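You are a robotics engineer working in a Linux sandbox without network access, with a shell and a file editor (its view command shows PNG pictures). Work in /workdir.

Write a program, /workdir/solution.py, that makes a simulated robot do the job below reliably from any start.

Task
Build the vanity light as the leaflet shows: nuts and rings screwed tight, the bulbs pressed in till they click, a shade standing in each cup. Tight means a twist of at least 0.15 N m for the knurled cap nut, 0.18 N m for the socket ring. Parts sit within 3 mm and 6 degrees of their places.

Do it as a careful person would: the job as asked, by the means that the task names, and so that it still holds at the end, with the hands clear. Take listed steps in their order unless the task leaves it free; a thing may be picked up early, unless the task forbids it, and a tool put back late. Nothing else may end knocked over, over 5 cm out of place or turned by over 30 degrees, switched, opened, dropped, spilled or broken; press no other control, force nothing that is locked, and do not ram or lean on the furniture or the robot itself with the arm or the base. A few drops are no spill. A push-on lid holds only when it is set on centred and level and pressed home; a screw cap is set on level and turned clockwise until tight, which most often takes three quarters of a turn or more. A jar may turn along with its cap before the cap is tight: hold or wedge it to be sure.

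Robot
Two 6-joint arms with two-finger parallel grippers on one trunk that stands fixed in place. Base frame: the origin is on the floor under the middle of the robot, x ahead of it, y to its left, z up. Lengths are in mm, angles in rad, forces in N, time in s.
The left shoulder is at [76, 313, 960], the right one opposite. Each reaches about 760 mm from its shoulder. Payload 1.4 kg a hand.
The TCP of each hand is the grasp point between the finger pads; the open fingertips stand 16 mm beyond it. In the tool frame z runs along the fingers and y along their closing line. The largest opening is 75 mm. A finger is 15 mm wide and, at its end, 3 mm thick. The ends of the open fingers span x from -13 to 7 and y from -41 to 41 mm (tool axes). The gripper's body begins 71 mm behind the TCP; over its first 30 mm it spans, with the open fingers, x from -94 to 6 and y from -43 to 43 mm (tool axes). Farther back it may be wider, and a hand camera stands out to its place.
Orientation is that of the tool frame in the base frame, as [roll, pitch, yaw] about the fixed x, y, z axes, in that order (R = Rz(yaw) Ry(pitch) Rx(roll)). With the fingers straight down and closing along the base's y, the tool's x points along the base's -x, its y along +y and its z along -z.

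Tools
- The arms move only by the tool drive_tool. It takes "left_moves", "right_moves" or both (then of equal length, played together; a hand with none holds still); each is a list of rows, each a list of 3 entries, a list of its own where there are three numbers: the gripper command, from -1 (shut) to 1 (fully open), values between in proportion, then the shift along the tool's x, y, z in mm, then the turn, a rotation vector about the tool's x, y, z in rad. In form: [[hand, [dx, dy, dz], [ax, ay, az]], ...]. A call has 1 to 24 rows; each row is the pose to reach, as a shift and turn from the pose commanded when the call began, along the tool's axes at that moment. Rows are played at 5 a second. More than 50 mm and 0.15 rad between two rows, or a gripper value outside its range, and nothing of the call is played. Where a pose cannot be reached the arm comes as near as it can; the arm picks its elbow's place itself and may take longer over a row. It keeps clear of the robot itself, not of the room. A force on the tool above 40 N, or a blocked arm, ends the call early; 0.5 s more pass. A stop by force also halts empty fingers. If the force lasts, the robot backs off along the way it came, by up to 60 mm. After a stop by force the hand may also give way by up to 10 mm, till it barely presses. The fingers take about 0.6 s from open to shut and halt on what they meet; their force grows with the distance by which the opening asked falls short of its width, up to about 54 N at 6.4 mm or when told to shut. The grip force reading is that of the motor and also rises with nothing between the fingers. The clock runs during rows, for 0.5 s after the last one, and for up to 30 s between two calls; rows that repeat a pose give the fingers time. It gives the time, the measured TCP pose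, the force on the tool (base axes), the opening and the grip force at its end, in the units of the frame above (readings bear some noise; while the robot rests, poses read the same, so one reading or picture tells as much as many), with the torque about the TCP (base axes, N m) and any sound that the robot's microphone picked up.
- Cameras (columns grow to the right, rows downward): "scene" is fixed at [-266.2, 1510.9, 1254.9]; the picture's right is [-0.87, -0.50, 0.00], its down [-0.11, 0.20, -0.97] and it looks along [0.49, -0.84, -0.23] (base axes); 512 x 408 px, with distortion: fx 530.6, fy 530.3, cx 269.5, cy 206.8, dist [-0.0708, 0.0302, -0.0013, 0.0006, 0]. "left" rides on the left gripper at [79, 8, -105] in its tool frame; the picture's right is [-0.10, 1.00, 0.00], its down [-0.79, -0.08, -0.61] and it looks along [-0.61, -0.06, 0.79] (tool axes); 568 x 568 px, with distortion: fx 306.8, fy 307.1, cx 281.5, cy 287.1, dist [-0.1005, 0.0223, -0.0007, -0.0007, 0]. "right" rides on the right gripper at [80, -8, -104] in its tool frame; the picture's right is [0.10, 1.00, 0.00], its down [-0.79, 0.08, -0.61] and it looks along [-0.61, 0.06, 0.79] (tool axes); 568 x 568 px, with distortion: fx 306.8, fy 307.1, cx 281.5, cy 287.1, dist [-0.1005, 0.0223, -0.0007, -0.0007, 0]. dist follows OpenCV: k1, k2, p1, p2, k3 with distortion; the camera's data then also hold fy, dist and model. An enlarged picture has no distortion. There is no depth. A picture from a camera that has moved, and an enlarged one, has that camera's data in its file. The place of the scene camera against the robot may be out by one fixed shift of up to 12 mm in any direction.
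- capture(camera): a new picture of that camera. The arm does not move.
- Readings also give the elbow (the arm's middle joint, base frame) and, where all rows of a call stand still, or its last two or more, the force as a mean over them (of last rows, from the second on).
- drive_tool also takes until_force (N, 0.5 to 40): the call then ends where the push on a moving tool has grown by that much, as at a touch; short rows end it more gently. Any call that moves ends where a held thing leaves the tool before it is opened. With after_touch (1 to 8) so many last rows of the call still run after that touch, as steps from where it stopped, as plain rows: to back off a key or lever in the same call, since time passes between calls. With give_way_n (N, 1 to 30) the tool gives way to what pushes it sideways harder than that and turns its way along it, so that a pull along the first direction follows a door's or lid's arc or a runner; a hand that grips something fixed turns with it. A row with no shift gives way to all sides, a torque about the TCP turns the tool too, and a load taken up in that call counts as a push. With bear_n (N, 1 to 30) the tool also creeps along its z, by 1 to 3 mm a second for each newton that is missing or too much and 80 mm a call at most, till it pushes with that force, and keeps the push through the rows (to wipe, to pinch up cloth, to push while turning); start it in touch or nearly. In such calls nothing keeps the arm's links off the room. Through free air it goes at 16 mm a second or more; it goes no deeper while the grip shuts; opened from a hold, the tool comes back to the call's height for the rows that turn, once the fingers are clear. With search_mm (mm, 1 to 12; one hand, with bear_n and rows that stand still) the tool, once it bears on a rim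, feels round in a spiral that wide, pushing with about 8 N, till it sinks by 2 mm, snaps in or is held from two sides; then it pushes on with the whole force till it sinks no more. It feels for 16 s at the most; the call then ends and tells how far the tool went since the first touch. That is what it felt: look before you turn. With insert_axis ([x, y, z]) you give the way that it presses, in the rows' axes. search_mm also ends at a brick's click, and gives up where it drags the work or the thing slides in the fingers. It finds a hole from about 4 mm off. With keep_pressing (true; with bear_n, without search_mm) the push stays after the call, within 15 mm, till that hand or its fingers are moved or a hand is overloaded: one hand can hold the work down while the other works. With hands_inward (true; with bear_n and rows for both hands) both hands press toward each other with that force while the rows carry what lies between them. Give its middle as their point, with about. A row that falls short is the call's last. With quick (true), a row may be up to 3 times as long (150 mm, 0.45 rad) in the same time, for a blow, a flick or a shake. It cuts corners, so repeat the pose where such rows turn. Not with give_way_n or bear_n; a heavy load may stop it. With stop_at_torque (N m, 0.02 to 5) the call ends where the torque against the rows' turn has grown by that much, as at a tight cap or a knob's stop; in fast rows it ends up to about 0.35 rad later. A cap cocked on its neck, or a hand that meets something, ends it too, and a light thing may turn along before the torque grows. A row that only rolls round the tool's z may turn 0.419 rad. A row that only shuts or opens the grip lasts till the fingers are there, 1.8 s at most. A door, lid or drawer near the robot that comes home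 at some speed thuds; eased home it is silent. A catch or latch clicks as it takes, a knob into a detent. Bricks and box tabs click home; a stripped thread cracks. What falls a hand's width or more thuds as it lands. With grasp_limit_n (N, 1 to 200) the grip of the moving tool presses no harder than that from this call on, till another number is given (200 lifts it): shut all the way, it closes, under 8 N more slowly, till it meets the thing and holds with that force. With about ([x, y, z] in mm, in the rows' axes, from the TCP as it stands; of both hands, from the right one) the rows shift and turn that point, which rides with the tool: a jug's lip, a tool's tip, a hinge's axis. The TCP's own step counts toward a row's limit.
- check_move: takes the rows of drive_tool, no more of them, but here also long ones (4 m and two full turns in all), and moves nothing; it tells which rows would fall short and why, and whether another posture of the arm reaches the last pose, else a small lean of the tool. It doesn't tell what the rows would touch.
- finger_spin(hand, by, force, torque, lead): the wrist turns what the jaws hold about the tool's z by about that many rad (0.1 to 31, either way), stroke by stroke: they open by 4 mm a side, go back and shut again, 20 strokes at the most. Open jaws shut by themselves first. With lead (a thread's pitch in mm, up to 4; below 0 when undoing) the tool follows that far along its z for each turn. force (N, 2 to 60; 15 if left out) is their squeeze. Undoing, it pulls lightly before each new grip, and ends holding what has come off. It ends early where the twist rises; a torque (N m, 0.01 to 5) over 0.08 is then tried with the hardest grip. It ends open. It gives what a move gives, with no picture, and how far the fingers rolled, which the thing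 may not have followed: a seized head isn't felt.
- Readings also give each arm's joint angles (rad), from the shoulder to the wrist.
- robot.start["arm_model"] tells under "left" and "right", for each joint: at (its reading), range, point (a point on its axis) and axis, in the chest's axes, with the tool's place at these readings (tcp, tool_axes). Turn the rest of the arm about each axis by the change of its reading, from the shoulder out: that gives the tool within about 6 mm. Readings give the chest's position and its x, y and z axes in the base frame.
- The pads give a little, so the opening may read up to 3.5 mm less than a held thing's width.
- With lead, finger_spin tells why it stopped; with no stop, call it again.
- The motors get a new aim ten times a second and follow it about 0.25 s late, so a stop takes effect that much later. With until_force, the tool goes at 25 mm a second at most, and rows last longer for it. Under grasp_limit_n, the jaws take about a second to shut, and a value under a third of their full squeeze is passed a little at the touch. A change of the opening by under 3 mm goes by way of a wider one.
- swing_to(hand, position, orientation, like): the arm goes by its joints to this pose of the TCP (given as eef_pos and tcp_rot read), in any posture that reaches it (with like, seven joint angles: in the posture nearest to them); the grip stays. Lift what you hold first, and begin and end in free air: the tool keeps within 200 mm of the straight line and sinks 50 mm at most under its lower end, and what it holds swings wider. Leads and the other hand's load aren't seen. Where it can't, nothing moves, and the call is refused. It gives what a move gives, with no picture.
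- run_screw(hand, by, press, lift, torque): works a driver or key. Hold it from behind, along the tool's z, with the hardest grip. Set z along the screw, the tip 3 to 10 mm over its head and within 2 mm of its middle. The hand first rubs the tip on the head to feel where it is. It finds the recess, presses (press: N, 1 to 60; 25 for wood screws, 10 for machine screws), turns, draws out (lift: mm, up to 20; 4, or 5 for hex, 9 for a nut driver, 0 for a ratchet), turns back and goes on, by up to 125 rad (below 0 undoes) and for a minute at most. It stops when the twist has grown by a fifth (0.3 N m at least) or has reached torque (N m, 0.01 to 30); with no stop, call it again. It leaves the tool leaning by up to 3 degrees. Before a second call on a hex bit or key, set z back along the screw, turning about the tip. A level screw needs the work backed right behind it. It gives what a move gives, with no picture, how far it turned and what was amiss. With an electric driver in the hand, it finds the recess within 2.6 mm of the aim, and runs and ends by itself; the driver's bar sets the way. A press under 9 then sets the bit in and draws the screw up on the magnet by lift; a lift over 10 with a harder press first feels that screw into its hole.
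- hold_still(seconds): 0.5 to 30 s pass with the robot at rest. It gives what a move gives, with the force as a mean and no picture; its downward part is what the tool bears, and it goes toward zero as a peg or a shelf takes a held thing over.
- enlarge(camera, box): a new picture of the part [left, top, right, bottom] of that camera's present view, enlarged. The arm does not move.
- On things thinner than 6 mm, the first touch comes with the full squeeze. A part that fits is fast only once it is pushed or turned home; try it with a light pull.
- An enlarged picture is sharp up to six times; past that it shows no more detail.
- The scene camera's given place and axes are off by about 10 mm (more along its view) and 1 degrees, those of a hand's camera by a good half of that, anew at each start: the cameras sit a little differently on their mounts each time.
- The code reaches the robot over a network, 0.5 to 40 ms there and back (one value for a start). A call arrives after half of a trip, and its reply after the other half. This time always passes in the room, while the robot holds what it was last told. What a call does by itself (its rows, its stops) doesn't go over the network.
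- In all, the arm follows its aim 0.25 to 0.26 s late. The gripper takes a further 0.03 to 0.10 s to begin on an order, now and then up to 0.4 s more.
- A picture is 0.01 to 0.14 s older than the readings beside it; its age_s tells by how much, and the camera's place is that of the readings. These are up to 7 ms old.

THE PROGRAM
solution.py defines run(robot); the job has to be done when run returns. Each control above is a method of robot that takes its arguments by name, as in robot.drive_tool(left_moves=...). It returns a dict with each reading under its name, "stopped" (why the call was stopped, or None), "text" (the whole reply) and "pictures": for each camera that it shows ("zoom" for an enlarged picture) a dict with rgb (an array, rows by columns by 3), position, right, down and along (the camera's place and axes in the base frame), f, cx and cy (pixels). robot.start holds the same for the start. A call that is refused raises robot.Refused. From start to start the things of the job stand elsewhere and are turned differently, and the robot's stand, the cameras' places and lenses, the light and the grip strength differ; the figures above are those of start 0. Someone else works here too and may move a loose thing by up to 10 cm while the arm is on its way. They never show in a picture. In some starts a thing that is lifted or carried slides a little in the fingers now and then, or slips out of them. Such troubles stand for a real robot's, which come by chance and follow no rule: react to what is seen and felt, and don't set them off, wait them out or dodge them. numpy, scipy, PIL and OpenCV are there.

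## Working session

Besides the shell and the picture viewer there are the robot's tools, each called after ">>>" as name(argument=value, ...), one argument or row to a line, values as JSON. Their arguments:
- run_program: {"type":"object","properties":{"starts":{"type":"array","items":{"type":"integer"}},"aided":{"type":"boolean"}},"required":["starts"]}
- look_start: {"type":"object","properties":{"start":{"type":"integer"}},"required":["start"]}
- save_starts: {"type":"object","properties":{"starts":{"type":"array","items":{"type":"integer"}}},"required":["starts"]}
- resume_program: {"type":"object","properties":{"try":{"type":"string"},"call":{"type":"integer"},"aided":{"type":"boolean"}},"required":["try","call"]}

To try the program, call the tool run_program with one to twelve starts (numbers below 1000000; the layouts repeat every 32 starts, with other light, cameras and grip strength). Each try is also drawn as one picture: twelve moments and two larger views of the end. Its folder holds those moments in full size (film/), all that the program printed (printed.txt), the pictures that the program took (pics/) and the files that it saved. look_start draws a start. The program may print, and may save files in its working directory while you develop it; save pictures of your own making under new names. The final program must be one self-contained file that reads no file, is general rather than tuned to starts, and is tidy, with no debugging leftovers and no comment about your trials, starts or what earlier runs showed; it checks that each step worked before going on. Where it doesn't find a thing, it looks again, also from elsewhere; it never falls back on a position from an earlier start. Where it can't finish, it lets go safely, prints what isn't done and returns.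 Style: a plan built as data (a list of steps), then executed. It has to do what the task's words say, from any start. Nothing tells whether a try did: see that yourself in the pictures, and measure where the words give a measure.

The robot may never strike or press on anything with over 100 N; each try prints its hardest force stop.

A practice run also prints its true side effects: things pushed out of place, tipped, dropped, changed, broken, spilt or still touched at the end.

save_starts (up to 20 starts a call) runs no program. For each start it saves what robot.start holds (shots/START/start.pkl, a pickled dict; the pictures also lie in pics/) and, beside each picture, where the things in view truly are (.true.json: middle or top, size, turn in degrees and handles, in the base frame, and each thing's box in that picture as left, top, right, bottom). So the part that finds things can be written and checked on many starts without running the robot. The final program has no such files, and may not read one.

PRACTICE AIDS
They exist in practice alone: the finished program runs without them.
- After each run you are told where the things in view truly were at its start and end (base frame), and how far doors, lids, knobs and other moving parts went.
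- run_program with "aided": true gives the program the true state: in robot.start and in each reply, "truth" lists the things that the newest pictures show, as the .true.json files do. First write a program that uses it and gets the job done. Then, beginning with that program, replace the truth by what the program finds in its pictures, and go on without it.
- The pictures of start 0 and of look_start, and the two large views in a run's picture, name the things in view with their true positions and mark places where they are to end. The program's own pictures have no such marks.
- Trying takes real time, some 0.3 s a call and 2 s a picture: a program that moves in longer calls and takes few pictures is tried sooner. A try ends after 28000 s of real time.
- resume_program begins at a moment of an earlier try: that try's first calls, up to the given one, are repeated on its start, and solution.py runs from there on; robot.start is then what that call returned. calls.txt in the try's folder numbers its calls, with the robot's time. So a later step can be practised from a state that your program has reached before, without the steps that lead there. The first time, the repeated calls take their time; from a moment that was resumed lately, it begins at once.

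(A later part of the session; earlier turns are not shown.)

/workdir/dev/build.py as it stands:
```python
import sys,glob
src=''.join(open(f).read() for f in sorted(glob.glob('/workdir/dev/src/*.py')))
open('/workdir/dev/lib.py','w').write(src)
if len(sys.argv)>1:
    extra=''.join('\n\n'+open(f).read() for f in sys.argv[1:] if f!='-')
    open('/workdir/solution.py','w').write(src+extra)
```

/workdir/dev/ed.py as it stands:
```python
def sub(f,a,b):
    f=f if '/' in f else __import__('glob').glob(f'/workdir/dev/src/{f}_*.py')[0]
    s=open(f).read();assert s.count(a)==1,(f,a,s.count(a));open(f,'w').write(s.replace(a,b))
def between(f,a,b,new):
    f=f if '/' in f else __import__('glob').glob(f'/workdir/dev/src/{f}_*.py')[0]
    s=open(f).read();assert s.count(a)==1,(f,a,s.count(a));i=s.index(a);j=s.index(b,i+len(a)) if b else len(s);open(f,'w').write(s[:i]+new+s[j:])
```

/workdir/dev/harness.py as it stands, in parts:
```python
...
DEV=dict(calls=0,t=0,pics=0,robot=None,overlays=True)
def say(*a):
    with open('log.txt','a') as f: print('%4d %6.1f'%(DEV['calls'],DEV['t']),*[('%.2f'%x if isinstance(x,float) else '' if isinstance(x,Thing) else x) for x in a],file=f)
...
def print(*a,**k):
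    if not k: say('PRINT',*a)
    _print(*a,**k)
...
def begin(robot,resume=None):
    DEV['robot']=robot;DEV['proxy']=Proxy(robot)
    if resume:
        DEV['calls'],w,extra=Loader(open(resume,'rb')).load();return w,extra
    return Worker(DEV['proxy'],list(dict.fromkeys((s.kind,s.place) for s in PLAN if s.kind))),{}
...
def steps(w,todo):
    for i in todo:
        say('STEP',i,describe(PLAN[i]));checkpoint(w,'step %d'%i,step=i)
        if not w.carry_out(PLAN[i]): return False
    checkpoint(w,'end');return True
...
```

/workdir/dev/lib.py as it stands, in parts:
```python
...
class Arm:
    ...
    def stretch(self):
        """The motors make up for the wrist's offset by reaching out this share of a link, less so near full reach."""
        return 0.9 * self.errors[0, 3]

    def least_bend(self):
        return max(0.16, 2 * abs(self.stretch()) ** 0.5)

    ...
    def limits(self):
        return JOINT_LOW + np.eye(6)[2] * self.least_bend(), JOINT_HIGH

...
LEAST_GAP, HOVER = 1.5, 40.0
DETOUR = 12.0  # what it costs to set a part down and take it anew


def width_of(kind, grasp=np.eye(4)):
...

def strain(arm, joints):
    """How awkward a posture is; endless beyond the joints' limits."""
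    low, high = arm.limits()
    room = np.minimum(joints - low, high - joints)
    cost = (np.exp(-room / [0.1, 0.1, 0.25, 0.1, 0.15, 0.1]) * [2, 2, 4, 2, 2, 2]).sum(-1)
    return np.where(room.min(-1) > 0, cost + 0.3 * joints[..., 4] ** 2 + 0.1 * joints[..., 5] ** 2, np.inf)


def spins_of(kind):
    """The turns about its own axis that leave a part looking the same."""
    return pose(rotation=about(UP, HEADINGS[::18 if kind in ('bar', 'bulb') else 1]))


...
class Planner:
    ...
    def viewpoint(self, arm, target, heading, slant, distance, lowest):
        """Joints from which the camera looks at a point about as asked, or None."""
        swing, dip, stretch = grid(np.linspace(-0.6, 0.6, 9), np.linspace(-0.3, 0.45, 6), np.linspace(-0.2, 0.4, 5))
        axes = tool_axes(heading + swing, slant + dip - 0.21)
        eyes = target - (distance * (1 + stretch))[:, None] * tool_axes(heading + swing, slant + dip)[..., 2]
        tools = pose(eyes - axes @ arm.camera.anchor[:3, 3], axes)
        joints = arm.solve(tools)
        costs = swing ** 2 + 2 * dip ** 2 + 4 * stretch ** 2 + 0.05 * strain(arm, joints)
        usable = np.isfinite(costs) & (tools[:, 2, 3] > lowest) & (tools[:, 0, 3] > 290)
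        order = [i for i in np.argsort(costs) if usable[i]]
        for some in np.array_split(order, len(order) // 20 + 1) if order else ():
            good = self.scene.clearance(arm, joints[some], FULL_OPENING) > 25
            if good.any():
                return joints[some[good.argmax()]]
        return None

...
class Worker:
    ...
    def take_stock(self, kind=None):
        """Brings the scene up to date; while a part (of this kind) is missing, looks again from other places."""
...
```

```bash
cd /workdir/dev; cat src/f_scene.py harness.py xfull.py x21.py off.py ed.py; cat tmp/a2.py
```

```text
# --------------------------------------------------------------------------
# The scene: all things and both arms, what a picture says of them, and what is in the way
# --------------------------------------------------------------------------

FAIR_FIT, GOOD_FIT, SURE_FIT = 0.3, 0.4, 0.56
FAR_ENOUGH, ELBOW_ROOM = 30.0, 15.0
TOUCHABLE = {'table': 3.0, 'base': 1.0, 'bar': 3.0, 'rack': 1.0, 'cup': 1.0}  # a near miss of these is less grave
ROBOT_BODY = Hull(corners_of((-200, -500, 0), (166, 500, 862)))


class Scene:
    def __init__(self, robot):
        self.belief = Belief()
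        self.arms = [Arm(robot, side, self.belief) for side in ('left', 'right')]
        self.arms[1].partner, self.arms[0].partner = self.arms
        self.fingers = {arm: Thing(self.belief, 'fingers', arm.pose(), (0.5, 0.2, 0.5, 0.002, 0.004, 0.002), arm)
                        for arm in self.arms}
        self.things = []
        self.base = self.table = None
        self.random = np.random.default_rng(0)

    def add(self, kind, where, spread, parent=None):
        self.things.append(Thing(self.belief, kind, where, spread, parent))
        return self.things[-1]

    def loose(self):
        return [thing for thing in self.things if thing.kind in HANDLING and not thing.fitted]

    def fitted(self, *kinds):
        return [thing for thing in self.things if thing.fitted and thing.kind in kinds]

    def landmarks(self):
        """What shows best where the lamp is: its cups, and then the base."""
        return self.fitted('cup') + [self.base]

    def hands(self, camera):
        return [(hand_shape(arm.opening), inverse(arm.pose()) @ camera) for arm in self.arms]

    def blockers(self, camera, middle, radius, leave_out=None):
        """The things that may hide a ball from a camera, each with the camera's pose in its axes."""
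        eye, sight = camera[:3, 3], middle - camera[:3, 3]
        found = []
        for thing in self.things:
            centre = thing.middle()
            share = np.clip((centre - eye) @ sight / (sight @ sight), 0, 1)
            near = length(eye + share * sight - centre) < thing.radius + radius
            if near and thing is not leave_out and (thing is not self.table or eye[2] < thing.pose()[2, 3] + 5):
                found.append((thing.shape, inverse(thing.pose()) @ camera))
        return found

    def sight(self, view, thing, blockers, budget, tries):
        """The best fit of a thing; until one is sure, further tries start from other likely poses."""
        expected, sensitivity = self.belief.relation(view.arm.camera, thing)
        covariance = sensitivity @ self.belief.covariance @ sensitivity.T
        fits = [track(view, thing.shape, expected, covariance, blockers, budget)]
        for twist in self.random.multivariate_normal(np.zeros(6), covariance, tries - 1):
            if fits[-1] and fits[-1].quality > SURE_FIT:
                break
            fits.append(track(view, thing.shape, expected @ twisted(twist), covariance / 5, blockers, budget))
        return max(filter(None, fits), key=lambda fit: fit.quality, default=None)

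    def see_fingers(self, view):
        """Learns where a camera sits on its hand from the open fingers in its picture."""
        sighting = self.sight(view, self.fingers[view.arm], [], 10000, 5)
        if sighting and sighting.quality > SURE_FIT:
            self.belief.learn(view.arm.camera, self.fingers[view.arm], sighting)

    def find_spin(self, view, bulb):
        """Turns the belief of a bulb about its own axis to where its tongue fits a close view best."""
        camera = view.arm.camera.pose()
        expected = inverse(camera) @ bulb.pose()
        blockers = self.hands(camera) + self.blockers(camera, bulb.middle(), 40, bulb)
        if (view.outline(bulb.shape, expected, blockers).points[:, 2] < TONGUE - 1).sum() < 18:
            return
        covariance, options = np.diag([0.5, 0.5, 0.3, 0.02, 0.02, 0.06]) ** 2, []
        for spin in pose(rotation=about(UP, np.arange(-9, 9) * np.pi / 18)):
            if fit := track(view, bulb.shape, expected @ spin, covariance, blockers, 200):
                angle = twist_of(inverse(expected) @ fit.pose)[5]
                options.append((fit.quality + 0.05 * np.exp(-(angle / 0.15) ** 2), angle))
        bulb.spin(max(options, default=(0, 0))[1])

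    def observe(self, view, things, budget=5000, tries=1, enough=GOOD_FIT):
        """Learns from one picture; returns how well each thing fitted that should show in it."""
        fits = {}
        for thing in things:
            camera = view.arm.camera.pose()
            blockers = self.hands(camera) + self.blockers(camera, thing.middle(), thing.radius, thing)
            sighting = self.sight(view, thing, blockers, budget, tries)
            if sighting:
                fits[thing] = sighting.quality
                if sighting.quality > enough:
                    self.belief.learn(view.arm.camera, thing, sighting)
        return fits

    def gap_at(self, points, things=None):
        """How far points are from some solids, by default from all on the table."""
        gaps = [thing.shape.distance(carry(inverse(thing.pose()), points.reshape(-1, 3)))
                for thing in things or self.things if things or thing is not self.table]
        return np.min(gaps, 0).reshape(points.shape[:-1])

    def may_rest(self, part):
        """Whether a part is near enough to something else to lie on it."""
        others = [thing for thing in self.things if thing is not part]
        return self.gap_at(carry(part.pose(), part.shape.skin()), others).min() < 12

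    def beside(self, points, parts):
        """How far points are from the space in and over some standing parts."""
        gaps = [length((points - part.middle())[..., :2]) - FOOT_RADIUS[part.kind]
                for part in parts if part.kind in FOOT_RADIUS]
        return np.min([np.full(points.shape[:-1], np.inf)] + gaps, 0)

    def room_at(self, points):
        return np.minimum(self.gap_at(points), self.beside(points, self.things))

    def clearance(self, arm, joints, opening, load=None, company=True):
        """The least gap between an arm and all else, for each set of joints.

        `load` holds points of a carried part in tool axes; `company` says if the other arm counts.
        """
        things = [thing for thing in self.things if thing is not arm.held]
        middles, reaches = np.array([thing.middle() for thing in things]), [thing.radius for thing in things]
        other_centres, other_radii = arm.partner.bulk(arm.partner.joints)
        result = []
        for some in np.array_split(joints, len(joints) // 150 + 1):
            centres, radii = arm.balls(some, opening, load)
            points, radii = centres.reshape(-1, 3), np.tile(radii, len(some))
            gaps = np.minimum(ROBOT_BODY.distance(points) - radii, FAR_ENOUGH)
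            if company:
                gaps = np.minimum(gaps, (cdist(points, other_centres) - other_radii).min(1) - radii - ELBOW_ROOM)
            for thing, near in zip(things, cdist(middles, points) - radii < np.add(reaches, FAR_ENOUGH)[:, None]):
                if near.any():
                    gap = thing.shape.distance(carry(inverse(thing.pose()), points[near])) - radii[near]
                    gaps[near] = np.minimum(gaps[near], gap + TOUCHABLE.get(thing.kind, 0))
            result.append(gaps.reshape(centres.shape[:2]).min(1))
        refused = 150 * cdist(joints, arm.refused).min(1, initial=np.inf) - 15
        return np.minimum(np.concatenate(result), refused)
# ---------------- development harness ----------------
import pickle,io,os,time,traceback,json
np.set_printoptions(precision=2,suppress=True,linewidth=200,sign=' ')
DEV=dict(calls=0,t=0,pics=0,robot=None,overlays=True)
def say(*a):
    with open('log.txt','a') as f: print('%4d %6.1f'%(DEV['calls'],DEV['t']),*[('%.2f'%x if isinstance(x,float) else '' if isinstance(x,Thing) else x) for x in a],file=f)
def tw(v): return np.r_[v[:3],np.degrees(v[3:])]
class Proxy:
    def __init__(s,r): s.start=r.start;s.Refused=r.Refused
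    def __reduce__(s): return (get_proxy,())
    def __getattr__(s,name):
        def call(**k):
            try: r=getattr(DEV['robot'],name)(**k)
            except s.Refused as e: say('REFUSED',name,str(e)[:300]);raise
            finally: DEV['calls']+=1
            DEV['t']=r.get('t',DEV['t']);DEV['last']=r
            if r.get('truth'): DEV['truth']=r['truth']
            extra=[l for l in r.get('text','').split('\n') if l and not l.startswith(('t:','left_','right_','chest','left joints','right joints')) and name not in('capture','enlarge')]
            if extra or r.get('stopped'): say('  TEXT',name,r.get('stopped'),' | '.join(extra)[:400])
            return r
        return call
def get_proxy(): return DEV['proxy']
def overlay(s,view,things,cam=None):
    cam=view.arm.camera.pose();hands=s.hands(cam);im=view.rgb.copy()
    for t in things:
        o=view.outline(t.shape,inverse(cam)@t.pose(),s.blockers(cam,t.middle(),t.radius,t)+hands)
        for p in o.pixels: cv2.circle(im,tuple(np.int32(p*16)),16,(0,255,0) if t.kind!='base' else (0,120,255),-1,cv2.LINE_AA,4)
    return im
def wrap(cls,name,after=None,before=None):
    if not hasattr(cls,name): return
    f=getattr(cls,name);static=isinstance(cls.__dict__.get(name),staticmethod)
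    def g(*a,**k):
        m=before(*a,**k) if before else None
        try: r=f(*a,**k)
        except Trouble as e:
            if not getattr(e,'told',0): say('TROUBLE in',name,e);e.told=1
            raise
        if after: after(r,m,*a,**k)
        return r
    setattr(cls,name,staticmethod(g) if static else g)
def _obs(r,m,s,view,things,*a,**k):
    say('  see',view.arm.side[0],'wide' if view.distortion.any() else 'zoom',' '.join('%s%.2f'%(t.kind[:3],q) for t,q in r.items()))
    if DEV['overlays']:
        os.makedirs('ov',exist_ok=True);cv2.imwrite('ov/%04d.jpg'%DEV['calls'],overlay(s,view,things)[...,::-1],[1,88])
wrap(Scene,'observe',_obs)
def _fol(r,m,arm,path,*a,**k):
    T=arm.pose();W=arm.pose(np.array(path[-1]))
    say('  mv',arm.side[0],len(path),'at',T[:3,3].round(0),'asked',((path[-1]-m)*1e3).round(0),'err',((arm.joints-path[-1])*1e3).round(0),(T-W)[:3,3].round(1),'lag',((arm.aim-arm.joints)*1e3).round(0),'F',arm.reply[arm.side+'_contact_force'],'w',arm.opening)
wrap(Arm,"follow",_fol,lambda arm,*a,**k:arm.joints.copy())
wrap(Arm,'set_grip',lambda r,m,arm,*a,**k:say('  grip',arm.side[0],a,arm.opening,arm.reply[arm.side+'_finger_force']))
def brief(x):
    if isinstance(x,Arm): return x.side
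    if isinstance(x,Thing): return '%s(%d,%d,%d)'%(x.kind,*x.pose()[:3,3])
    if isinstance(x,(int,float,str)): return str(x)[:12]
    if hasattr(x,'kind'): return x.kind
    return ''
for _n in ('take_stock','find_base','pick','set_down','enter','lower','let_go','withdraw','tighten','check_around','fetch','check_seat','press_home','make_room','move_aside','straighten','get_at','look_closely'):
    wrap(Worker,_n,None,lambda *a,_n=_n,**k:say(_n,' '.join(brief(x) for x in a[1:])))
wrap(Worker,'take_stock',lambda r,m,w,*a:say('scene',[brief(t) for t in w.scene.things]))
_print=print
def print(*a,**k):
    if not k: say('PRINT',*a)
    _print(*a,**k)
def truly(w,part=None):
    part=part or next((a.held for a in w.scene.arms if a.held),None)
    ts=[t for t in DEV.get('truth',[]) if part and t['name'].endswith(part.kind)]
    if not ts: return ''
    b=w.scene.base.pose()[:3,3];tb=np.array([np.round((b[0]-40)/50)*50+40,np.round((b[1]-20)/50)*50+20,740])
    t=min(ts,key=lambda t:length(np.subtract(t['centre'],part.middle())))
    return 'TRUE %s foot %d tilt %d yaw %d BEL %s'%((t['centre']-tb)[:2],t['foot_top_z'][0]-740,t['tilt'],t['yaw'],(part.middle()-b).round(1)[:2])+' %.1f'%(part.pose()[2,3]-b[2])
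Worker.report=lambda s,*a:say('  >>',*[tw(x) if isinstance(x,np.ndarray) and x.shape==(6,) else x for x in a],truly(s) if a[0] in('entered','lowered','home') else truly(s,a[-1]) if isinstance(a[-1],Thing) else '')
Arm.report=lambda s,*a:say('    >',*a)
class Loader(pickle.Unpickler):
    def find_class(s,module,name):
        if module=='DEVMAIN': return globals()[name]
        return super().find_class(module,name)
import sys,types
_m=sys.modules['DEVMAIN']=types.ModuleType('DEVMAIN')
for _k,_v in list(globals().items()):
    if (isinstance(_v,type) and _v.__module__==Worker.__module__) or _k=='get_proxy': _v.__module__='DEVMAIN';setattr(_m,_k,_v)
class Saver(pickle.Pickler):
    def persistent_id(s,o): return 'REFUSED' if o is getattr(DEV['robot'],'Refused',0) else next((k for k,v in SHAPES.items() if v is o),None) if isinstance(o,Shape) else None
Loader.persistent_load=lambda s,k:getattr(DEV['robot'],'Refused',KeyError) if k=='REFUSED' else SHAPES[k]
def checkpoint(w,tag,**extra):
    os.makedirs('cp',exist_ok=True);Saver(open('cp/%d.pkl'%DEV['calls'],'wb')).dump((DEV['calls'],w,extra));say('CHECKPOINT',tag,'cpu %.0f'%time.process_time())
def begin(robot,resume=None):
    DEV['robot']=robot;DEV['proxy']=Proxy(robot)
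    if resume:
        DEV['calls'],w,extra=Loader(open(resume,'rb')).load();return w,extra
    return Worker(DEV['proxy'],list(dict.fromkeys((s.kind,s.place) for s in PLAN if s.kind))),{}
def guarded(f):
    def run(robot):
        try: f(robot)
        except Exception: say(traceback.format_exc());_print(traceback.format_exc()[-300:])
    return run
def steps(w,todo):
    for i in todo:
        say('STEP',i,describe(PLAN[i]));checkpoint(w,'step %d'%i,step=i)
        if not w.carry_out(PLAN[i]): return False
    checkpoint(w,'end');return True
def _spin0(s,view,b): return (b.pose(),inverse(view.arm.camera.pose())@b.pose())
def _spin1(r,m,s,view,b):
    ts=[t for t in DEV.get('truth',[]) if t['name'].endswith('bulb')]
    yaw=lambda T:np.degrees(np.arctan2(T[1,0],T[0,0]))
    t=min(ts,key=lambda t:length(np.subtract(t['centre'],b.middle()))) if ts else None
    if t is None or length(np.subtract(t['centre'],b.middle()))>25: return say('  SPIN',yaw(m[0]),yaw(b.pose()))
    err=lambda T:(yaw(T)-t['yaw']+90)%180-90
    say('  SPIN','held' if view.arm.held else 'free','before %.0f after %.0f'%(err(m[0]),err(b.pose())))
    os.makedirs('spin',exist_ok=True)
    pickle.dump(dict(pic=dict(rgb=view.rgb,f=view.focal[0],cx=view.centre[0],cy=view.centre[1]),seen=m[1],err=err(m[0]),held=bool(view.arm.held),opening=view.arm.opening,hand=inverse(view.arm.pose())@view.arm.camera.pose()),open('spin/%d.pkl'%DEV['calls'],'wb'))
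wrap(Scene,'find_spin',_spin1,_spin0)
def _ff(sv,kind):
    os.makedirs('sv',exist_ok=True);[x.view.fields.clear() for x in sv.snapshots];Saver(open('sv/%d.pkl'%DEV['calls'],'wb')).dump((sv.scene,[tuple(x) for x in sv.snapshots],kind));say('FALLEN?',kind if isinstance(kind,str) else ('suspect',kind.kind,'%.2f'%kind.quality,carry(kind.where,BOUNDS[kind.kind][0]).round(0),kind.where[:3,2]))
wrap(Survey,'suspects',None,_ff)
wrap(Survey,'find_bar',lambda r,m,sv:say('BAR',[('%.2f'%f.quality,f.where[:3,3].round(0),f.where[:3,2]) for f in sorted(r,key=lambda f:-f.quality)[:1]]),lambda sv:_ff(sv,'bar') if DEV['calls']>45 else 0)
wrap(Survey,'find_near',lambda r,m,sv,s:[say('FOUND','%.2f'%f.quality,carry(f.where,BOUNDS[f.kind][0]).round(0),f.where[:3,2],sv.has_room(f.kind,f.where),len(sv.snapshots)) for f in sorted(r,key=lambda f:-f.quality)[:2]],_ff)
Arm.mishaps=np.zeros((0,6));Worker.troubles=(Trouble,)

def peek(w,arm,tag):
    arm.close_up(arm.held.middle(),100);say('  PEEK',tag,truly(w))
wrap(Worker,'straighten',lambda r,m,w,arm:peek(w,arm,'after'))
_rep=Worker.report
def _r(s,*a):
    if a[0]=='tighten':
        arm=min(s.scene.arms,key=lambda x:abs(x.pose()[1,3]));arm.picture()
        ts=[t for t in DEV.get('truth',[]) if t['name'].endswith(('nut','ring'))]
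        t=min(ts,key=lambda t:length(np.subtract(t['centre'],arm.pose()[:3,3]))) if ts else None
        if t and length(np.subtract(t['centre'],arm.pose()[:3,3]))<30: a=a+('yaw',t['yaw'],'hand',np.degrees(np.arctan2(arm.pose()[1,1],arm.pose()[0,1])))
    _rep(s,*a)
Worker.report=_r
@guarded
def run(robot):
    w,_=begin(robot)
    w.take_stock()
    ok=steps(w,range(len(PLAN)))
    for arm in w.scene.arms: w.stand_clear(arm)
    print('END',ok,DEV['t'],'cpu %.0f'%time.process_time())
@guarded
def run(robot):
    w,_=begin(robot)
    w.take_stock();checkpoint(w,'stock');print('END',DEV['calls'])
import sys;sys.path.insert(0,'/workdir')
import importlib.util,os
src=open('/workdir/dev/lib.py').read()+open('/workdir/dev/harness.py').read()
exec(compile(src,'libh','exec'))
print=_print
DEV['proxy']=None
def load(run,start,cp=None):
    import glob
    fs=sorted(glob.glob('/workdir/runs/%03d_start%d/cp/*.pkl'%(run,start)),key=lambda f:int(f.split('/')[-1][:-4]))
    f=fs[0] if cp is None else [f for f in fs if f.endswith('/%d.pkl'%cp)][0]
    return Loader(open(f,'rb')).load()[1]
def loadsv(run,start,n,slack=0.8):
    scene,snaps,what=Loader(open('/workdir/runs/%03d_start%d/sv/%d.pkl'%(run,start,n),'rb')).load()
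    sv=Survey(scene,slack);sv.snapshots=[Snapshot(*x) for x in snaps];return sv,what
def shots(sv,find=None,size=330):
    ims=[]
    for view,fb,hands in sv.snapshots:
        im=view.rgb.copy();cam=sv.scene.base.pose()@fb
        if find is not None:
            o=view.outline(SHAPES[find.kind],inverse(cam)@find.where,hands+sv.scene.blockers(cam,find.where[:3,3],40))
            for p in o.pixels: cv2.circle(im,tuple(np.int32(p*16)),20,(0,255,0),-1,cv2.LINE_AA,4)
        ims.append(cv2.resize(im,(size,size),interpolation=cv2.INTER_AREA))
    return ims
def sheet(ims,cols=3):
    ims=ims+[0*ims[0]]*(-len(ims)%cols)
    cv2.imwrite('/workdir/view/m.png',np.vstack([np.hstack(ims[i:i+cols]) for i in range(0,len(ims),cols)])[...,::-1])
def sub(f,a,b):
    f=f if '/' in f else __import__('glob').glob(f'/workdir/dev/src/{f}_*.py')[0]
    s=open(f).read();assert s.count(a)==1,(f,a,s.count(a));open(f,'w').write(s.replace(a,b))
def between(f,a,b,new):
    f=f if '/' in f else __import__('glob').glob(f'/workdir/dev/src/{f}_*.py')[0]
    s=open(f).read();assert s.count(a)==1,(f,a,s.count(a));i=s.index(a);j=s.index(b,i+len(a)) if b else len(s);open(f,'w').write(s[:i]+new+s[j:])
exec(open('/workdir/dev/off.py').read())
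import glob
for run,st in((49,25),(50,57)):
    w=load(run,st);s=w.scene;P=w.planner
    ring=max((t for t in s.things if t.kind=='ring'),key=lambda t:t.pose()[0,3]);arm=s.arms[1]
    print(st,'least',arm.least_bend(),arm.stretch(),'hemmed',[brief(p) for p in P.hemmed_in(w.needed)])
    a0=ring.anchor
    for dx in (-10,0,3,6,9,12):
        ring.anchor=a0;ring.anchor=inverse(s.base.pose())@shifted(ring.pose(),dx*AHEAD)
        t=time.time();d=P.detour(ring,P.placing('ring',0));c,a,g=P.last_resort(ring)
        T=ring.pose()@g;J=arm.solve(T)
        print(dx,'detour %.1f last %.1f tilt %.2f'%(d.cost,c,np.arccos(-g[2,2])),carry(g,PINCH).round(1),'bend %.2f gap %.1f'%(J[2]-STRAIGHT_ELBOW,s.clearance(arm,J[None],48,company=False)[0]),'%.1fs'%(time.time()-t))
L=[]
for d in glob.glob('/workdir/runs/04[16]_start*'):
    r,st=d.split('/')[-1].split('_start');w=load(int(r),int(st));L+=[(round(a.stretch(),3),round(a.least_bend(),2)) for a in w.scene.arms]
print(sorted(L))
```

```bash
cd /workdir/dev/tmp; python3 a2.py; grep -n "least_bend" ../src/*.py; sed -n 95,170p ../src/a_geometry.py
```

```text
25 least 0.16 0.0020944712952860353 hemmed ['ring(782,-238,739)']
-10 detour inf last 26.8 tilt 1.00 [  0.    0.   29.6] bend 0.25 gap 7.9 0.6s
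0 detour inf last 41.4 tilt 1.03 [-4.3  0.  29.5] bend 0.19 gap 7.8 0.5s
3 detour inf last 44.8 tilt 1.05 [-4.3  0.  29.4] bend 0.22 gap 3.8 0.5s
6 detour inf last inf tilt 0.70 [  0.    0.   29.8] bend -0.01 gap -13.8 0.5s
9 detour inf last inf tilt 0.70 [  0.    0.   29.8] bend -0.01 gap -13.9 0.5s
12 detour inf last inf tilt 0.70 [  0.    0.   29.8] bend -0.01 gap -14.1 0.5s
57 least 0.16 0.002440732918430918 hemmed ['ring(782,-237,740)']
-10 detour inf last 27.0 tilt 1.00 [  0.    0.   29.6] bend 0.24 gap 7.9 0.5s
0 detour inf last 42.2 tilt 1.03 [-4.3  0.  29.5] bend 0.18 gap 7.6 0.5s
3 detour inf last 46.2 tilt 1.05 [-4.3  0.  29.4] bend 0.22 gap 3.6 0.5s
6 detour inf last inf tilt 0.70 [  0.    0.   29.8] bend -0.01 gap -13.8 0.5s
9 detour inf last inf tilt 0.70 [  0.    0.   29.8] bend -0.01 gap -14.0 0.5s
12 detour inf last inf tilt 0.70 [  0.    0.   29.8] bend -0.01 gap -14.1 0.5s
[(np.float64(-0.032), np.float64(0.36)), (np.float64(-0.031), np.float64(0.35)), (np.float64(-0.03), np.float64(0.34)), (np.float64(-0.03), np.float64(0.35)), (np.float64(-0.029), np.float64(0.34)), (np.float64(-0.027), np.float64(0.33)), (np.float64(-0.026), np.float64(0.32)), (np.float64(-0.023), np.float64(0.3)), (np.float64(-0.016), np.float64(0.25)), (np.float64(-0.006), 0.16), (np.float64(-0.003), 0.16), (np.float64(-0.001), 0.16), (np.float64(-0.001), 0.16), (np.float64(0.002), 0.16), (np.float64(0.008), np.float64(0.17)), (np.float64(0.009), np.float64(0.19)), (np.float64(0.01), np.float64(0.2)), (np.float64(0.01), np.float64(0.2)), (np.float64(0.015), np.float64(0.25)), (np.float64(0.017), np.float64(0.26)), (np.float64(0.018), np.float64(0.27)), (np.float64(0.019), np.float64(0.28)), (np.float64(0.019), np.float64(0.28)), (np.float64(0.019), np.float64(0.28)), (np.float64(0.02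), np.float64(0.28)), (np.float64(0.022), np.float64(0.3)), (np.float64(0.023), np.float64(0.3)), (np.float64(0.023), np.float64(0.3)), (np.float64(0.024), np.float64(0.31)), (np.float64(0.024), np.float64(0.31)), (np.float64(0.026), np.float64(0.32)), (np.float64(0.029), np.float64(0.34)), (np.float64(0.029), np.float64(0.34)), (np.float64(0.03), np.float64(0.35)), (np.float64(0.031), np.float64(0.35)), (np.float64(0.032), np.float64(0.36)), (np.float64(0.035), np.float64(0.38)), (np.float64(0.068), np.float64(0.52)), (np.float64(0.07), np.float64(0.53)), (np.float64(0.077), np.float64(0.56))]
../src/a_geometry.py:141:def joints_for(tool, least_bend=0.0):
../src/a_geometry.py:154:    bend = np.arccos(np.clip(cosine, -1, np.cos(least_bend)))
../src/e_arm.py:71:    def least_bend(self):
../src/e_arm.py:80:        return JOINT_LOW + np.eye(6)[2] * self.least_bend(), JOINT_HIGH
../src/e_arm.py:84:        bend = np.maximum(joints[..., 2:3] - STRAIGHT_ELBOW, 0.9 * self.least_bend())
../src/e_arm.py:90:    def solve(self, tool, least_bend=0.0):
../src/e_arm.py:92:        joints = true = joints_for(inverse(self.mount.pose()) @ tool, least_bend)
../src/e_arm.py:175:        rows[:, 2] = np.maximum(rows[:, 2], STRAIGHT_ELBOW + self.least_bend() - 0.11)
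../src/h_planning.py:337:        least_bend, (low, high) = min(joints[2] - STRAIGHT_ELBOW, arm.least_bend() + 0.24), arm.limits()
../src/h_planning.py:338:        postures = arm.solve(shifted(tool, np.outer([0, back], inward)), least_bend)
    return np.sqrt(np.einsum('...i,...i', vectors, vectors))


def unit(vectors):
    return vectors / (length(vectors)[..., None] + 1e-12)


def tool_axes(heading, tilt, lean=0.0):
    """Fingers down, tilted outward along the heading, then leant to a side."""
    return about(UP, heading) @ about(AHEAD, lean) @ about(-LEFT, tilt) @ np.diag([-1.0, 1.0, -1.0])


# --------------------------------------------------------------------------
# Arm geometry. Joints: base yaw, shoulder, elbow, wrist pitch, swing, roll.
# --------------------------------------------------------------------------

SHOULDER_OUT, UPPER_ARM, FOREARM, WRIST_DROP = 20.0, 264.0, np.array([245.0, 0.0, 60.0]), 74.0
WRIST_TO_TCP = np.array([44.0, 0.0, 166.3])
STRAIGHT_ELBOW = -np.arctan2(FOREARM[0], FOREARM[2])
JOINT_LOW = np.array([-1.9, -1.45, STRAIGHT_ELBOW, -3.04, -1.47, -2.0])
JOINT_HIGH = np.array([1.9, 1.95, 1.35, -0.1, 1.47, 2.0])
DOWNWARD = np.diag([-1.0, 1.0, -1.0])


def chain(joints):
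    """Tool pose and each joint's point and axis, seen from the arm's mount."""
    q = np.moveaxis(np.asarray(joints), -1, 0)
    plane = about(UP, q[0])
    upper, fore, wrist = plane @ about(LEFT, np.cumsum(q[1:4], 0))
    swung = wrist @ about(AHEAD, q[4])
    axes = swung @ about(UP, q[5]) @ DOWNWARD
    shoulder = plane[..., 0] * SHOULDER_OUT
    elbow = shoulder + upper[..., 2] * UPPER_ARM
    knuckle = elbow + fore @ FOREARM
    centre = knuckle - wrist[..., 2] * WRIST_DROP
    points = np.stack([0 * shoulder, shoulder, elbow, knuckle, centre, centre], -2)
    hinges = np.stack([plane[..., 2]] + [plane[..., 1]] * 3 + [wrist[..., 0], swung[..., 2]], -2)
    return pose(centre + axes @ WRIST_TO_TCP, axes), points, hinges


def joint_twists(joints):
    """The tool's twist for a unit turn of each joint, seen from the mount."""
    _, points, hinges = chain(joints)
    return np.vstack([np.cross(points, hinges).T, hinges.T])


def joints_for(tool, least_bend=0.0):
    """Joints for tool poses seen from the mount; the tool falls short where the elbow would have to be straighter."""
    axes = tool[..., :3, :3]
    centre = tool[..., :3, 3] - axes @ WRIST_TO_TCP
    yaw = np.arctan2(centre[..., 1], centre[..., 0])
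    wrist = about(UP, -yaw) @ axes @ DOWNWARD
    pitch = np.arctan2(wrist[..., 0, 2], wrist[..., 2, 2])
    swing = -np.arcsin(np.clip(wrist[..., 1, 2], -1, 1))
    roll = np.arctan2(wrist[..., 1, 0], wrist[..., 1, 1])
    out = length(centre[..., :2]) - SHOULDER_OUT + WRIST_DROP * np.sin(pitch)
    up = centre[..., 2] + WRIST_DROP * np.cos(pitch)
    fore = length(FOREARM)
    cosine = (out ** 2 + up ** 2 - UPPER_ARM ** 2 - fore ** 2) / (2 * UPPER_ARM * fore)
    bend = np.arccos(np.clip(cosine, -1, np.cos(least_bend)))
    shoulder = np.arctan2(out, up) - np.arctan2(fore * np.sin(bend), UPPER_ARM + fore * np.cos(bend))
    elbow = bend + STRAIGHT_ELBOW
    return np.stack([yaw, shoulder, elbow, pitch - shoulder - elbow, swing, roll], -1)


def gravity_torques(joints):
    """The torques (N m) that the arm's own weight puts on its joints."""
    tool, points, hinges = chain(joints)
    hand = tool[..., :3, 3] + tool[..., :3, :3] @ [-35.0, 0.0, -110.0]
    links = [(1, 1.2, points[..., 1:3, :].mean(-2)), (2, 1.0, points[..., 2:4, :].mean(-2)),
             (3, 0.4, points[..., 3:5, :].mean(-2)), (5, 1.0, hand)]
    torques = 0
    for last_joint, mass, centre in links:
        moments = np.cross(centre[..., None, :] - points, -0.00981 * mass * UP)
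        torques = torques + (moments * hinges).sum(-1) * (np.arange(6) <= last_joint)
    return torques
```

```bash
cd /workdir/runs/048_start21; ls; cat printed.txt; grep -n "left the tool\|thud\|crash" calls.txt | head; tail -5 calls.txt | cut -c1-300
```

```text
calls.txt
film
film.png
pics
printed.txt
solution.py
put on the nut at -55 mm: the right hand lost its hold
put on the shade at +110 mm: the right hand lost its hold
put on the shade at +110 mm: no shade is in sight
put on the shade at +110 mm: no shade is in sight
put on the shade at +110 mm: no shade is in sight
put on the shade at +110 mm: no shade is in sight
Not done: put on the shade at +110 mm
1316 3065.0 s drive_tool
1317 3065.0 s capture
1318 3068.8 s drive_tool
1319 3068.8 s capture
1320 3102.9 s drive_tool
```

```bash
cd /workdir/dev; cat > _e.py <<'E'
from ed import *
between('h','def strain(arm, joints):','def spins_of','''def strain(arm, joints):
    """How awkward a posture is; endless beyond the joints' limits, which only the elbow may pass a little in need."""
    low, high = arm.limits()
    room = np.minimum(joints - low, high - joints)
    cost = (np.exp(-room / [0.1, 0.1, 0.25, 0.1, 0.15, 0.1]) * [2, 2, 4, 2, 2, 2]).sum(-1)
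    cost += 0.3 * joints[..., 4] ** 2 + 0.1 * joints[..., 5] ** 2 + OVERSTRETCHED * (room[..., 2] <= 0)
    return np.where((room + np.eye(6)[2] * np.clip(arm.least_bend() - 0.14, 0, 0.1)).min(-1) > 0, cost, np.inf)


''')
sub('h',"DETOUR = 12.0  # what it costs to set a part down and take it anew\n","DETOUR = 12.0  # what it costs to set a part down and take it anew\nOVERSTRETCHED = 2 * DETOUR\n")
sub('h','''        costs = swing ** 2 + 2 * dip ** 2 + 4 * stretch ** 2 + 0.05 * strain(arm, joints)
        usable = np.isfinite(costs) & (tools''','''        costs = swing ** 2 + 2 * dip ** 2 + 4 * stretch ** 2 + 0.05 * strain(arm, joints)
        usable = (strain(arm, joints) < OVERSTRETCHED) & (tools''')
E
python3 _e.py
cat > x23.py <<'E'
@guarded
def run(robot):
    w,_=begin(robot)
    w.take_stock();say('LEAST',[(round(a.stretch(),3),round(a.least_bend(),2)) for a in w.scene.arms])
    ok=steps(w,[0]);print('END',ok,DEV['calls'])
E
python3 build.py harness.py x23.py; grep -n "^PINCH\|^FINGER" src/*.py
```

```text
src/b_shapes.py:221:FINGER = np.array([(16, -5, 3), (11, -10, 3.6), (5, -15, 4.8), (-2, -22, 6.6), (-10, -29, 9), (-19, -37, 12),
src/b_shapes.py:223:FINGER_FRONT = 7.0
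src/b_shapes.py:224:PINCH = np.array([-1.0, 0.0, 8.0])  # where the axis of a held part crosses the pads
```

>>> run_program(
  starts=[25,57,89,121,153,185],
  aided=true,
)

```text
start 25: the program ran to its end; ended at 118 s after 59 calls; force stops 0; side effects: none; picture: runs/051_start25/film.png
truly, at the start (base frame, mm): cover bar middle [362.0, -34.0, 744.0], turned -89.0 degrees; stem sleeve middle [503.0, 304.0, 750.0], turned 120.0 degrees; shade cup middle [354.0, 262.0, 748.0], turned 3.0 degrees; opal shade middle [480.0, -167.0, 782.0], turned 87.0 degrees; stem sleeve middle [530.0, 32.0, 750.0], turned 47.0 degrees; shade cup middle [421.0, 186.0, 748.0], turned 98.0 degrees; opal shade middle [504.0, -90.0, 782.0], turned 4.0 degrees; stem sleeve middle [579.0, 325.0, 750.0], turned 180.0 degrees; shade cup middle [516.0, 199.0, 748.0], turned 137.0 degrees; knurled cap nut middle [418.0, 283.0, 749.0], turned 30.0 degrees; knurled cap nut middle [432.0, -98.0, 749.0], turned -83.0 degrees; socket ring middle [362.0, -275.0, 753.0], turned 136.0 degrees; capsule bulb middle [548.0, 97.0, 766.0], turned -36.0 degrees; socket ring middle [434.0, 94.0, 753.0], turned -40.0 degrees; capsule bulb middle [537.0, -185.0, 766.0], turned 139.0 degrees; socket ring middle [785.0, -235.0, 753.0], turned -123.0 degrees
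truly, at the end (base frame, mm): cover bar middle [362.0, -34.0, 744.0], turned -89.0 degrees; stem sleeve middle [503.0, 304.0, 750.0], turned 120.0 degrees; shade cup middle [354.0, 262.0, 748.0], turned 3.0 degrees; opal shade middle [480.0, -167.0, 782.0], turned 87.0 degrees; stem sleeve middle [530.0, 32.0, 750.0], turned 47.0 degrees; shade cup middle [421.0, 186.0, 748.0], turned 98.0 degrees; opal shade middle [504.0, -90.0, 782.0], turned 4.0 degrees; stem sleeve middle [579.0, 325.0, 750.0], turned 180.0 degrees; shade cup middle [516.0, 199.0, 748.0], turned 137.0 degrees; opal shade middle [551.0, -270.0, 782.0], turned -47.0 degrees; knurled cap nut middle [418.0, 283.0, 749.0], turned 30.0 degrees; knurled cap nut middle [432.0, -98.0, 749.0], turned -83.0 degrees; socket ring middle [362.0, -275.0, 753.0], turned 136.0 degrees; capsule bulb middle [548.0, 97.0, 766.0], turned -36.0 degrees; socket ring middle [434.0, 94.0, 753.0], turned -40.0 degrees; socket ring middle [438.0, 49.0, 753.0], turned -103.0 degrees
END True 59

start 57: the program ran to its end; ended at 113 s after 59 calls; force stops 0; side effects: none; picture: runs/051_start57/film.png
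truly, at the start (base frame, mm): cover bar middle [362.0, -34.0, 744.0], turned -89.0 degrees; stem sleeve middle [503.0, 304.0, 750.0], turned 120.0 degrees; shade cup middle [354.0, 262.0, 748.0], turned 3.0 degrees; opal shade middle [480.0, -167.0, 782.0], turned 87.0 degrees; stem sleeve middle [530.0, 32.0, 750.0], turned 47.0 degrees; shade cup middle [421.0, 186.0, 748.0], turned 98.0 degrees; opal shade middle [504.0, -90.0, 782.0], turned 4.0 degrees; stem sleeve middle [579.0, 325.0, 750.0], turned 180.0 degrees; shade cup middle [516.0, 199.0, 748.0], turned 137.0 degrees; opal shade middle [551.0, -270.0, 782.0], turned -47.0 degrees; knurled cap nut middle [418.0, 283.0, 749.0], turned 30.0 degrees; knurled cap nut middle [432.0, -98.0, 749.0], turned -83.0 degrees; socket ring middle [362.0, -275.0, 753.0], turned 136.0 degrees; capsule bulb middle [548.0, 97.0, 766.0], turned -36.0 degrees; socket ring middle [434.0, 94.0, 753.0], turned -40.0 degrees; capsule bulb middle [537.0, -185.0, 766.0], turned 139.0 degrees
truly, at the end (base frame, mm): cover bar middle [362.0, -34.0, 744.0], turned -89.0 degrees; stem sleeve middle [503.0, 304.0, 750.0], turned 120.0 degrees; shade cup middle [354.0, 262.0, 748.0], turned 3.0 degrees; opal shade middle [480.0, -167.0, 782.0], turned 87.0 degrees; stem sleeve middle [530.0, 32.0, 750.0], turned 47.0 degrees; shade cup middle [421.0, 186.0, 748.0], turned 98.0 degrees; opal shade middle [504.0, -90.0, 782.0], turned 4.0 degrees; stem sleeve middle [579.0, 325.0, 750.0], turned 180.0 degrees; shade cup middle [516.0, 199.0, 748.0], turned 137.0 degrees; opal shade middle [551.0, -270.0, 782.0], turned -47.0 degrees; knurled cap nut middle [418.0, 283.0, 749.0], turned 30.0 degrees; knurled cap nut middle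 [432.0, -98.0, 749.0], turned -83.0 degrees; capsule bulb middle [548.0, 97.0, 766.0], turned -36.0 degrees; socket ring middle [434.0, 94.0, 753.0], turned -40.0 degrees; socket ring middle [430.0, 47.0, 753.0], turned -113.0 degrees; capsule bulb middle [477.0, -249.0, 766.0], turned -122.0 degrees
END True 59

start 89: the program ran to its end; ended at 113 s after 59 calls; force stops 0; side effects: none; picture: runs/051_start89/film.png
truly, at the start (base frame, mm): cover bar middle [362.0, -34.0, 744.0], turned -89.0 degrees; stem sleeve middle [503.0, 304.0, 750.0], turned 120.0 degrees; shade cup middle [354.0, 262.0, 748.0], turned 3.0 degrees; opal shade middle [480.0, -167.0, 782.0], turned 87.0 degrees; stem sleeve middle [530.0, 32.0, 750.0], turned 47.0 degrees; shade cup middle [421.0, 186.0, 748.0], turned 98.0 degrees; opal shade middle [504.0, -90.0, 782.0], turned 4.0 degrees; stem sleeve middle [579.0, 325.0, 750.0], turned 180.0 degrees; shade cup middle [516.0, 199.0, 748.0], turned 137.0 degrees; opal shade middle [551.0, -270.0, 782.0], turned -47.0 degrees; knurled cap nut middle [418.0, 283.0, 749.0], turned 30.0 degrees; knurled cap nut middle [432.0, -98.0, 749.0], turned -83.0 degrees; socket ring middle [362.0, -275.0, 753.0], turned 136.0 degrees; capsule bulb middle [548.0, 97.0, 766.0], turned -36.0 degrees; socket ring middle [434.0, 94.0, 753.0], turned -40.0 degrees; capsule bulb middle [537.0, -185.0, 766.0], turned 139.0 degrees
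truly, at the end (base frame, mm): cover bar middle [362.0, -34.0, 744.0], turned -89.0 degrees; stem sleeve middle [503.0, 304.0, 750.0], turned 120.0 degrees; shade cup middle [354.0, 262.0, 748.0], turned 3.0 degrees; opal shade middle [480.0, -167.0, 782.0], turned 87.0 degrees; stem sleeve middle [530.0, 32.0, 750.0], turned 47.0 degrees; shade cup middle [421.0, 186.0, 748.0], turned 98.0 degrees; opal shade middle [504.0, -90.0, 782.0], turned 4.0 degrees; stem sleeve middle [579.0, 325.0, 750.0], turned 180.0 degrees; shade cup middle [516.0, 199.0, 748.0], turned 137.0 degrees; opal shade middle [551.0, -270.0, 782.0], turned -47.0 degrees; knurled cap nut middle [418.0, 283.0, 749.0], turned 30.0 degrees; knurled cap nut middle [432.0, -98.0, 749.0], turned -83.0 degrees; socket ring middle [362.0, -275.0, 753.0], turned 136.0 degrees; capsule bulb middle [548.0, 97.0, 766.0], turned -36.0 degrees; socket ring middle [434.0, 94.0, 753.0], turned -40.0 degrees; capsule bulb middle [537.0, -185.0, 766.0], turned 139.0 degrees
END True 59

start 121: the program ran to its end; ended at 114 s after 59 calls; force stops 0; side effects: none; picture: runs/051_start121/film.png
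truly, at the start (base frame, mm): cover bar middle [362.0, -34.0, 744.0], turned -89.0 degrees; stem sleeve middle [503.0, 304.0, 750.0], turned 120.0 degrees; shade cup middle [354.0, 262.0, 748.0], turned 3.0 degrees; opal shade middle [480.0, -167.0, 782.0], turned 87.0 degrees; stem sleeve middle [530.0, 32.0, 750.0], turned 47.0 degrees; shade cup middle [421.0, 186.0, 748.0], turned 98.0 degrees; opal shade middle [504.0, -90.0, 782.0], turned 4.0 degrees; stem sleeve middle [579.0, 325.0, 750.0], turned 180.0 degrees; shade cup middle [516.0, 199.0, 748.0], turned 137.0 degrees; opal shade middle [551.0, -270.0, 782.0], turned -47.0 degrees; knurled cap nut middle [418.0, 283.0, 749.0], turned 30.0 degrees; knurled cap nut middle [432.0, -98.0, 749.0], turned -83.0 degrees; socket ring middle [362.0, -275.0, 753.0], turned 136.0 degrees; capsule bulb middle [548.0, 97.0, 766.0], turned -36.0 degrees; socket ring middle [434.0, 94.0, 753.0], turned -40.0 degrees; capsule bulb middle [477.0, -249.0, 766.0], turned -122.0 degrees
truly, at the end (base frame, mm): cover bar middle [362.0, -34.0, 744.0], turned -89.0 degrees; stem sleeve middle [503.0, 304.0, 750.0], turned 120.0 degrees; shade cup middle [354.0, 262.0, 748.0], turned 3.0 degrees; opal shade middle [480.0, -167.0, 782.0], turned 87.0 degrees; stem sleeve middle [530.0, 32.0, 750.0], turned 47.0 degrees; shade cup middle [421.0, 186.0, 748.0], turned 98.0 degrees; opal shade middle [504.0, -90.0, 782.0], turned 4.0 degrees; stem sleeve middle [579.0, 325.0, 750.0], turned 180.0 degrees; shade cup middle [516.0, 199.0, 748.0], turned 137.0 degrees; opal shade middle [551.0, -270.0, 782.0], turned -47.0 degrees; knurled cap nut middle [418.0, 283.0, 749.0], turned 30.0 degrees; knurled cap nut middle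 [432.0, -98.0, 749.0], turned -83.0 degrees; socket ring middle [362.0, -275.0, 753.0], turned 136.0 degrees; capsule bulb middle [548.0, 97.0, 766.0], turned -36.0 degrees; socket ring middle [434.0, 94.0, 753.0], turned -40.0 degrees; socket ring middle [429.0, 46.0, 753.0], turned -114.0 degrees
END True 59

start 153: the program ran to its end; ended at 114 s after 62 calls; force stops 0; side effects: none; picture: runs/051_start153/film.png
truly, at the start (base frame, mm): cover bar middle [362.0, -34.0, 744.0], turned -89.0 degrees; stem sleeve middle [503.0, 304.0, 750.0], turned 120.0 degrees; shade cup middle [354.0, 262.0, 748.0], turned 3.0 degrees; opal shade middle [480.0, -167.0, 782.0], turned 87.0 degrees; stem sleeve middle [530.0, 32.0, 750.0], turned 47.0 degrees; shade cup middle [421.0, 186.0, 748.0], turned 98.0 degrees; opal shade middle [504.0, -90.0, 782.0], turned 4.0 degrees; stem sleeve middle [579.0, 325.0, 750.0], turned 180.0 degrees; shade cup middle [516.0, 199.0, 748.0], turned 137.0 degrees; opal shade middle [551.0, -270.0, 782.0], turned -47.0 degrees; knurled cap nut middle [418.0, 283.0, 749.0], turned 30.0 degrees; knurled cap nut middle [432.0, -98.0, 749.0], turned -83.0 degrees; socket ring middle [362.0, -275.0, 753.0], turned 136.0 degrees; capsule bulb middle [548.0, 97.0, 766.0], turned -36.0 degrees; socket ring middle [434.0, 94.0, 753.0], turned -40.0 degrees; capsule bulb middle [537.0, -185.0, 766.0], turned 139.0 degrees
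truly, at the end (base frame, mm): cover bar middle [362.0, -34.0, 744.0], turned -89.0 degrees; stem sleeve middle [503.0, 304.0, 750.0], turned 120.0 degrees; shade cup middle [354.0, 262.0, 748.0], turned 3.0 degrees; opal shade middle [480.0, -167.0, 782.0], turned 87.0 degrees; stem sleeve middle [530.0, 32.0, 750.0], turned 47.0 degrees; shade cup middle [421.0, 186.0, 748.0], turned 98.0 degrees; opal shade middle [504.0, -90.0, 782.0], turned 4.0 degrees; stem sleeve middle [579.0, 325.0, 750.0], turned 180.0 degrees; shade cup middle [516.0, 199.0, 748.0], turned 137.0 degrees; opal shade middle [551.0, -270.0, 782.0], turned -47.0 degrees; knurled cap nut middle [418.0, 283.0, 749.0], turned 30.0 degrees; knurled cap nut middle [432.0, -98.0, 749.0], turned -83.0 degrees; socket ring middle [362.0, -275.0, 753.0], turned 136.0 degrees; capsule bulb middle [548.0, 97.0, 766.0], turned -36.0 degrees; socket ring middle [434.0, 94.0, 753.0], turned -40.0 degrees; capsule bulb middle [537.0, -185.0, 766.0], turned 139.0 degrees
END True 62

start 185: the program ran to its end; ended at 113 s after 58 calls; force stops 0; side effects: none; picture: runs/051_start185/film.png
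truly, at the start (base frame, mm): cover bar middle [362.0, -34.0, 744.0], turned -89.0 degrees; stem sleeve middle [503.0, 304.0, 750.0], turned 120.0 degrees; shade cup middle [354.0, 262.0, 748.0], turned 3.0 degrees; opal shade middle [480.0, -167.0, 782.0], turned 87.0 degrees; stem sleeve middle [530.0, 32.0, 750.0], turned 47.0 degrees; shade cup middle [421.0, 186.0, 748.0], turned 98.0 degrees; opal shade middle [504.0, -90.0, 782.0], turned 4.0 degrees; stem sleeve middle [579.0, 325.0, 750.0], turned 180.0 degrees; shade cup middle [516.0, 199.0, 748.0], turned 137.0 degrees; knurled cap nut middle [418.0, 283.0, 749.0], turned 30.0 degrees; knurled cap nut middle [432.0, -98.0, 749.0], turned -83.0 degrees; socket ring middle [362.0, -275.0, 753.0], turned 136.0 degrees; capsule bulb middle [548.0, 97.0, 766.0], turned -36.0 degrees; socket ring middle [434.0, 94.0, 753.0], turned -40.0 degrees; socket ring middle [785.0, -235.0, 753.0], turned -123.0 degrees; capsule bulb middle [477.0, -249.0, 766.0], turned -122.0 degrees
truly, at the end (base frame, mm): cover bar middle [362.0, -34.0, 744.0], turned -89.0 degrees; stem sleeve middle [503.0, 304.0, 750.0], turned 120.0 degrees; shade cup middle [354.0, 262.0, 748.0], turned 3.0 degrees; opal shade middle [480.0, -167.0, 782.0], turned 87.0 degrees; stem sleeve middle [530.0, 32.0, 750.0], turned 47.0 degrees; shade cup middle [421.0, 186.0, 748.0], turned 98.0 degrees; opal shade middle [504.0, -90.0, 782.0], turned 4.0 degrees; stem sleeve middle [579.0, 325.0, 750.0], turned 180.0 degrees; shade cup middle [516.0, 199.0, 748.0], turned 137.0 degrees; opal shade middle [551.0, -270.0, 782.0], turned -47.0 degrees; knurled cap nut middle [418.0, 283.0, 749.0], turned 30.0 degrees; knurled cap nut middle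 [432.0, -98.0, 749.0], turned -83.0 degrees; socket ring middle [362.0, -275.0, 753.0], turned 136.0 degrees; capsule bulb middle [548.0, 97.0, 766.0], turned -36.0 degrees; socket ring middle [434.0, 94.0, 753.0], turned -40.0 degrees; socket ring middle [433.0, 46.0, 753.0], turned -104.0 degrees
END True 58
```

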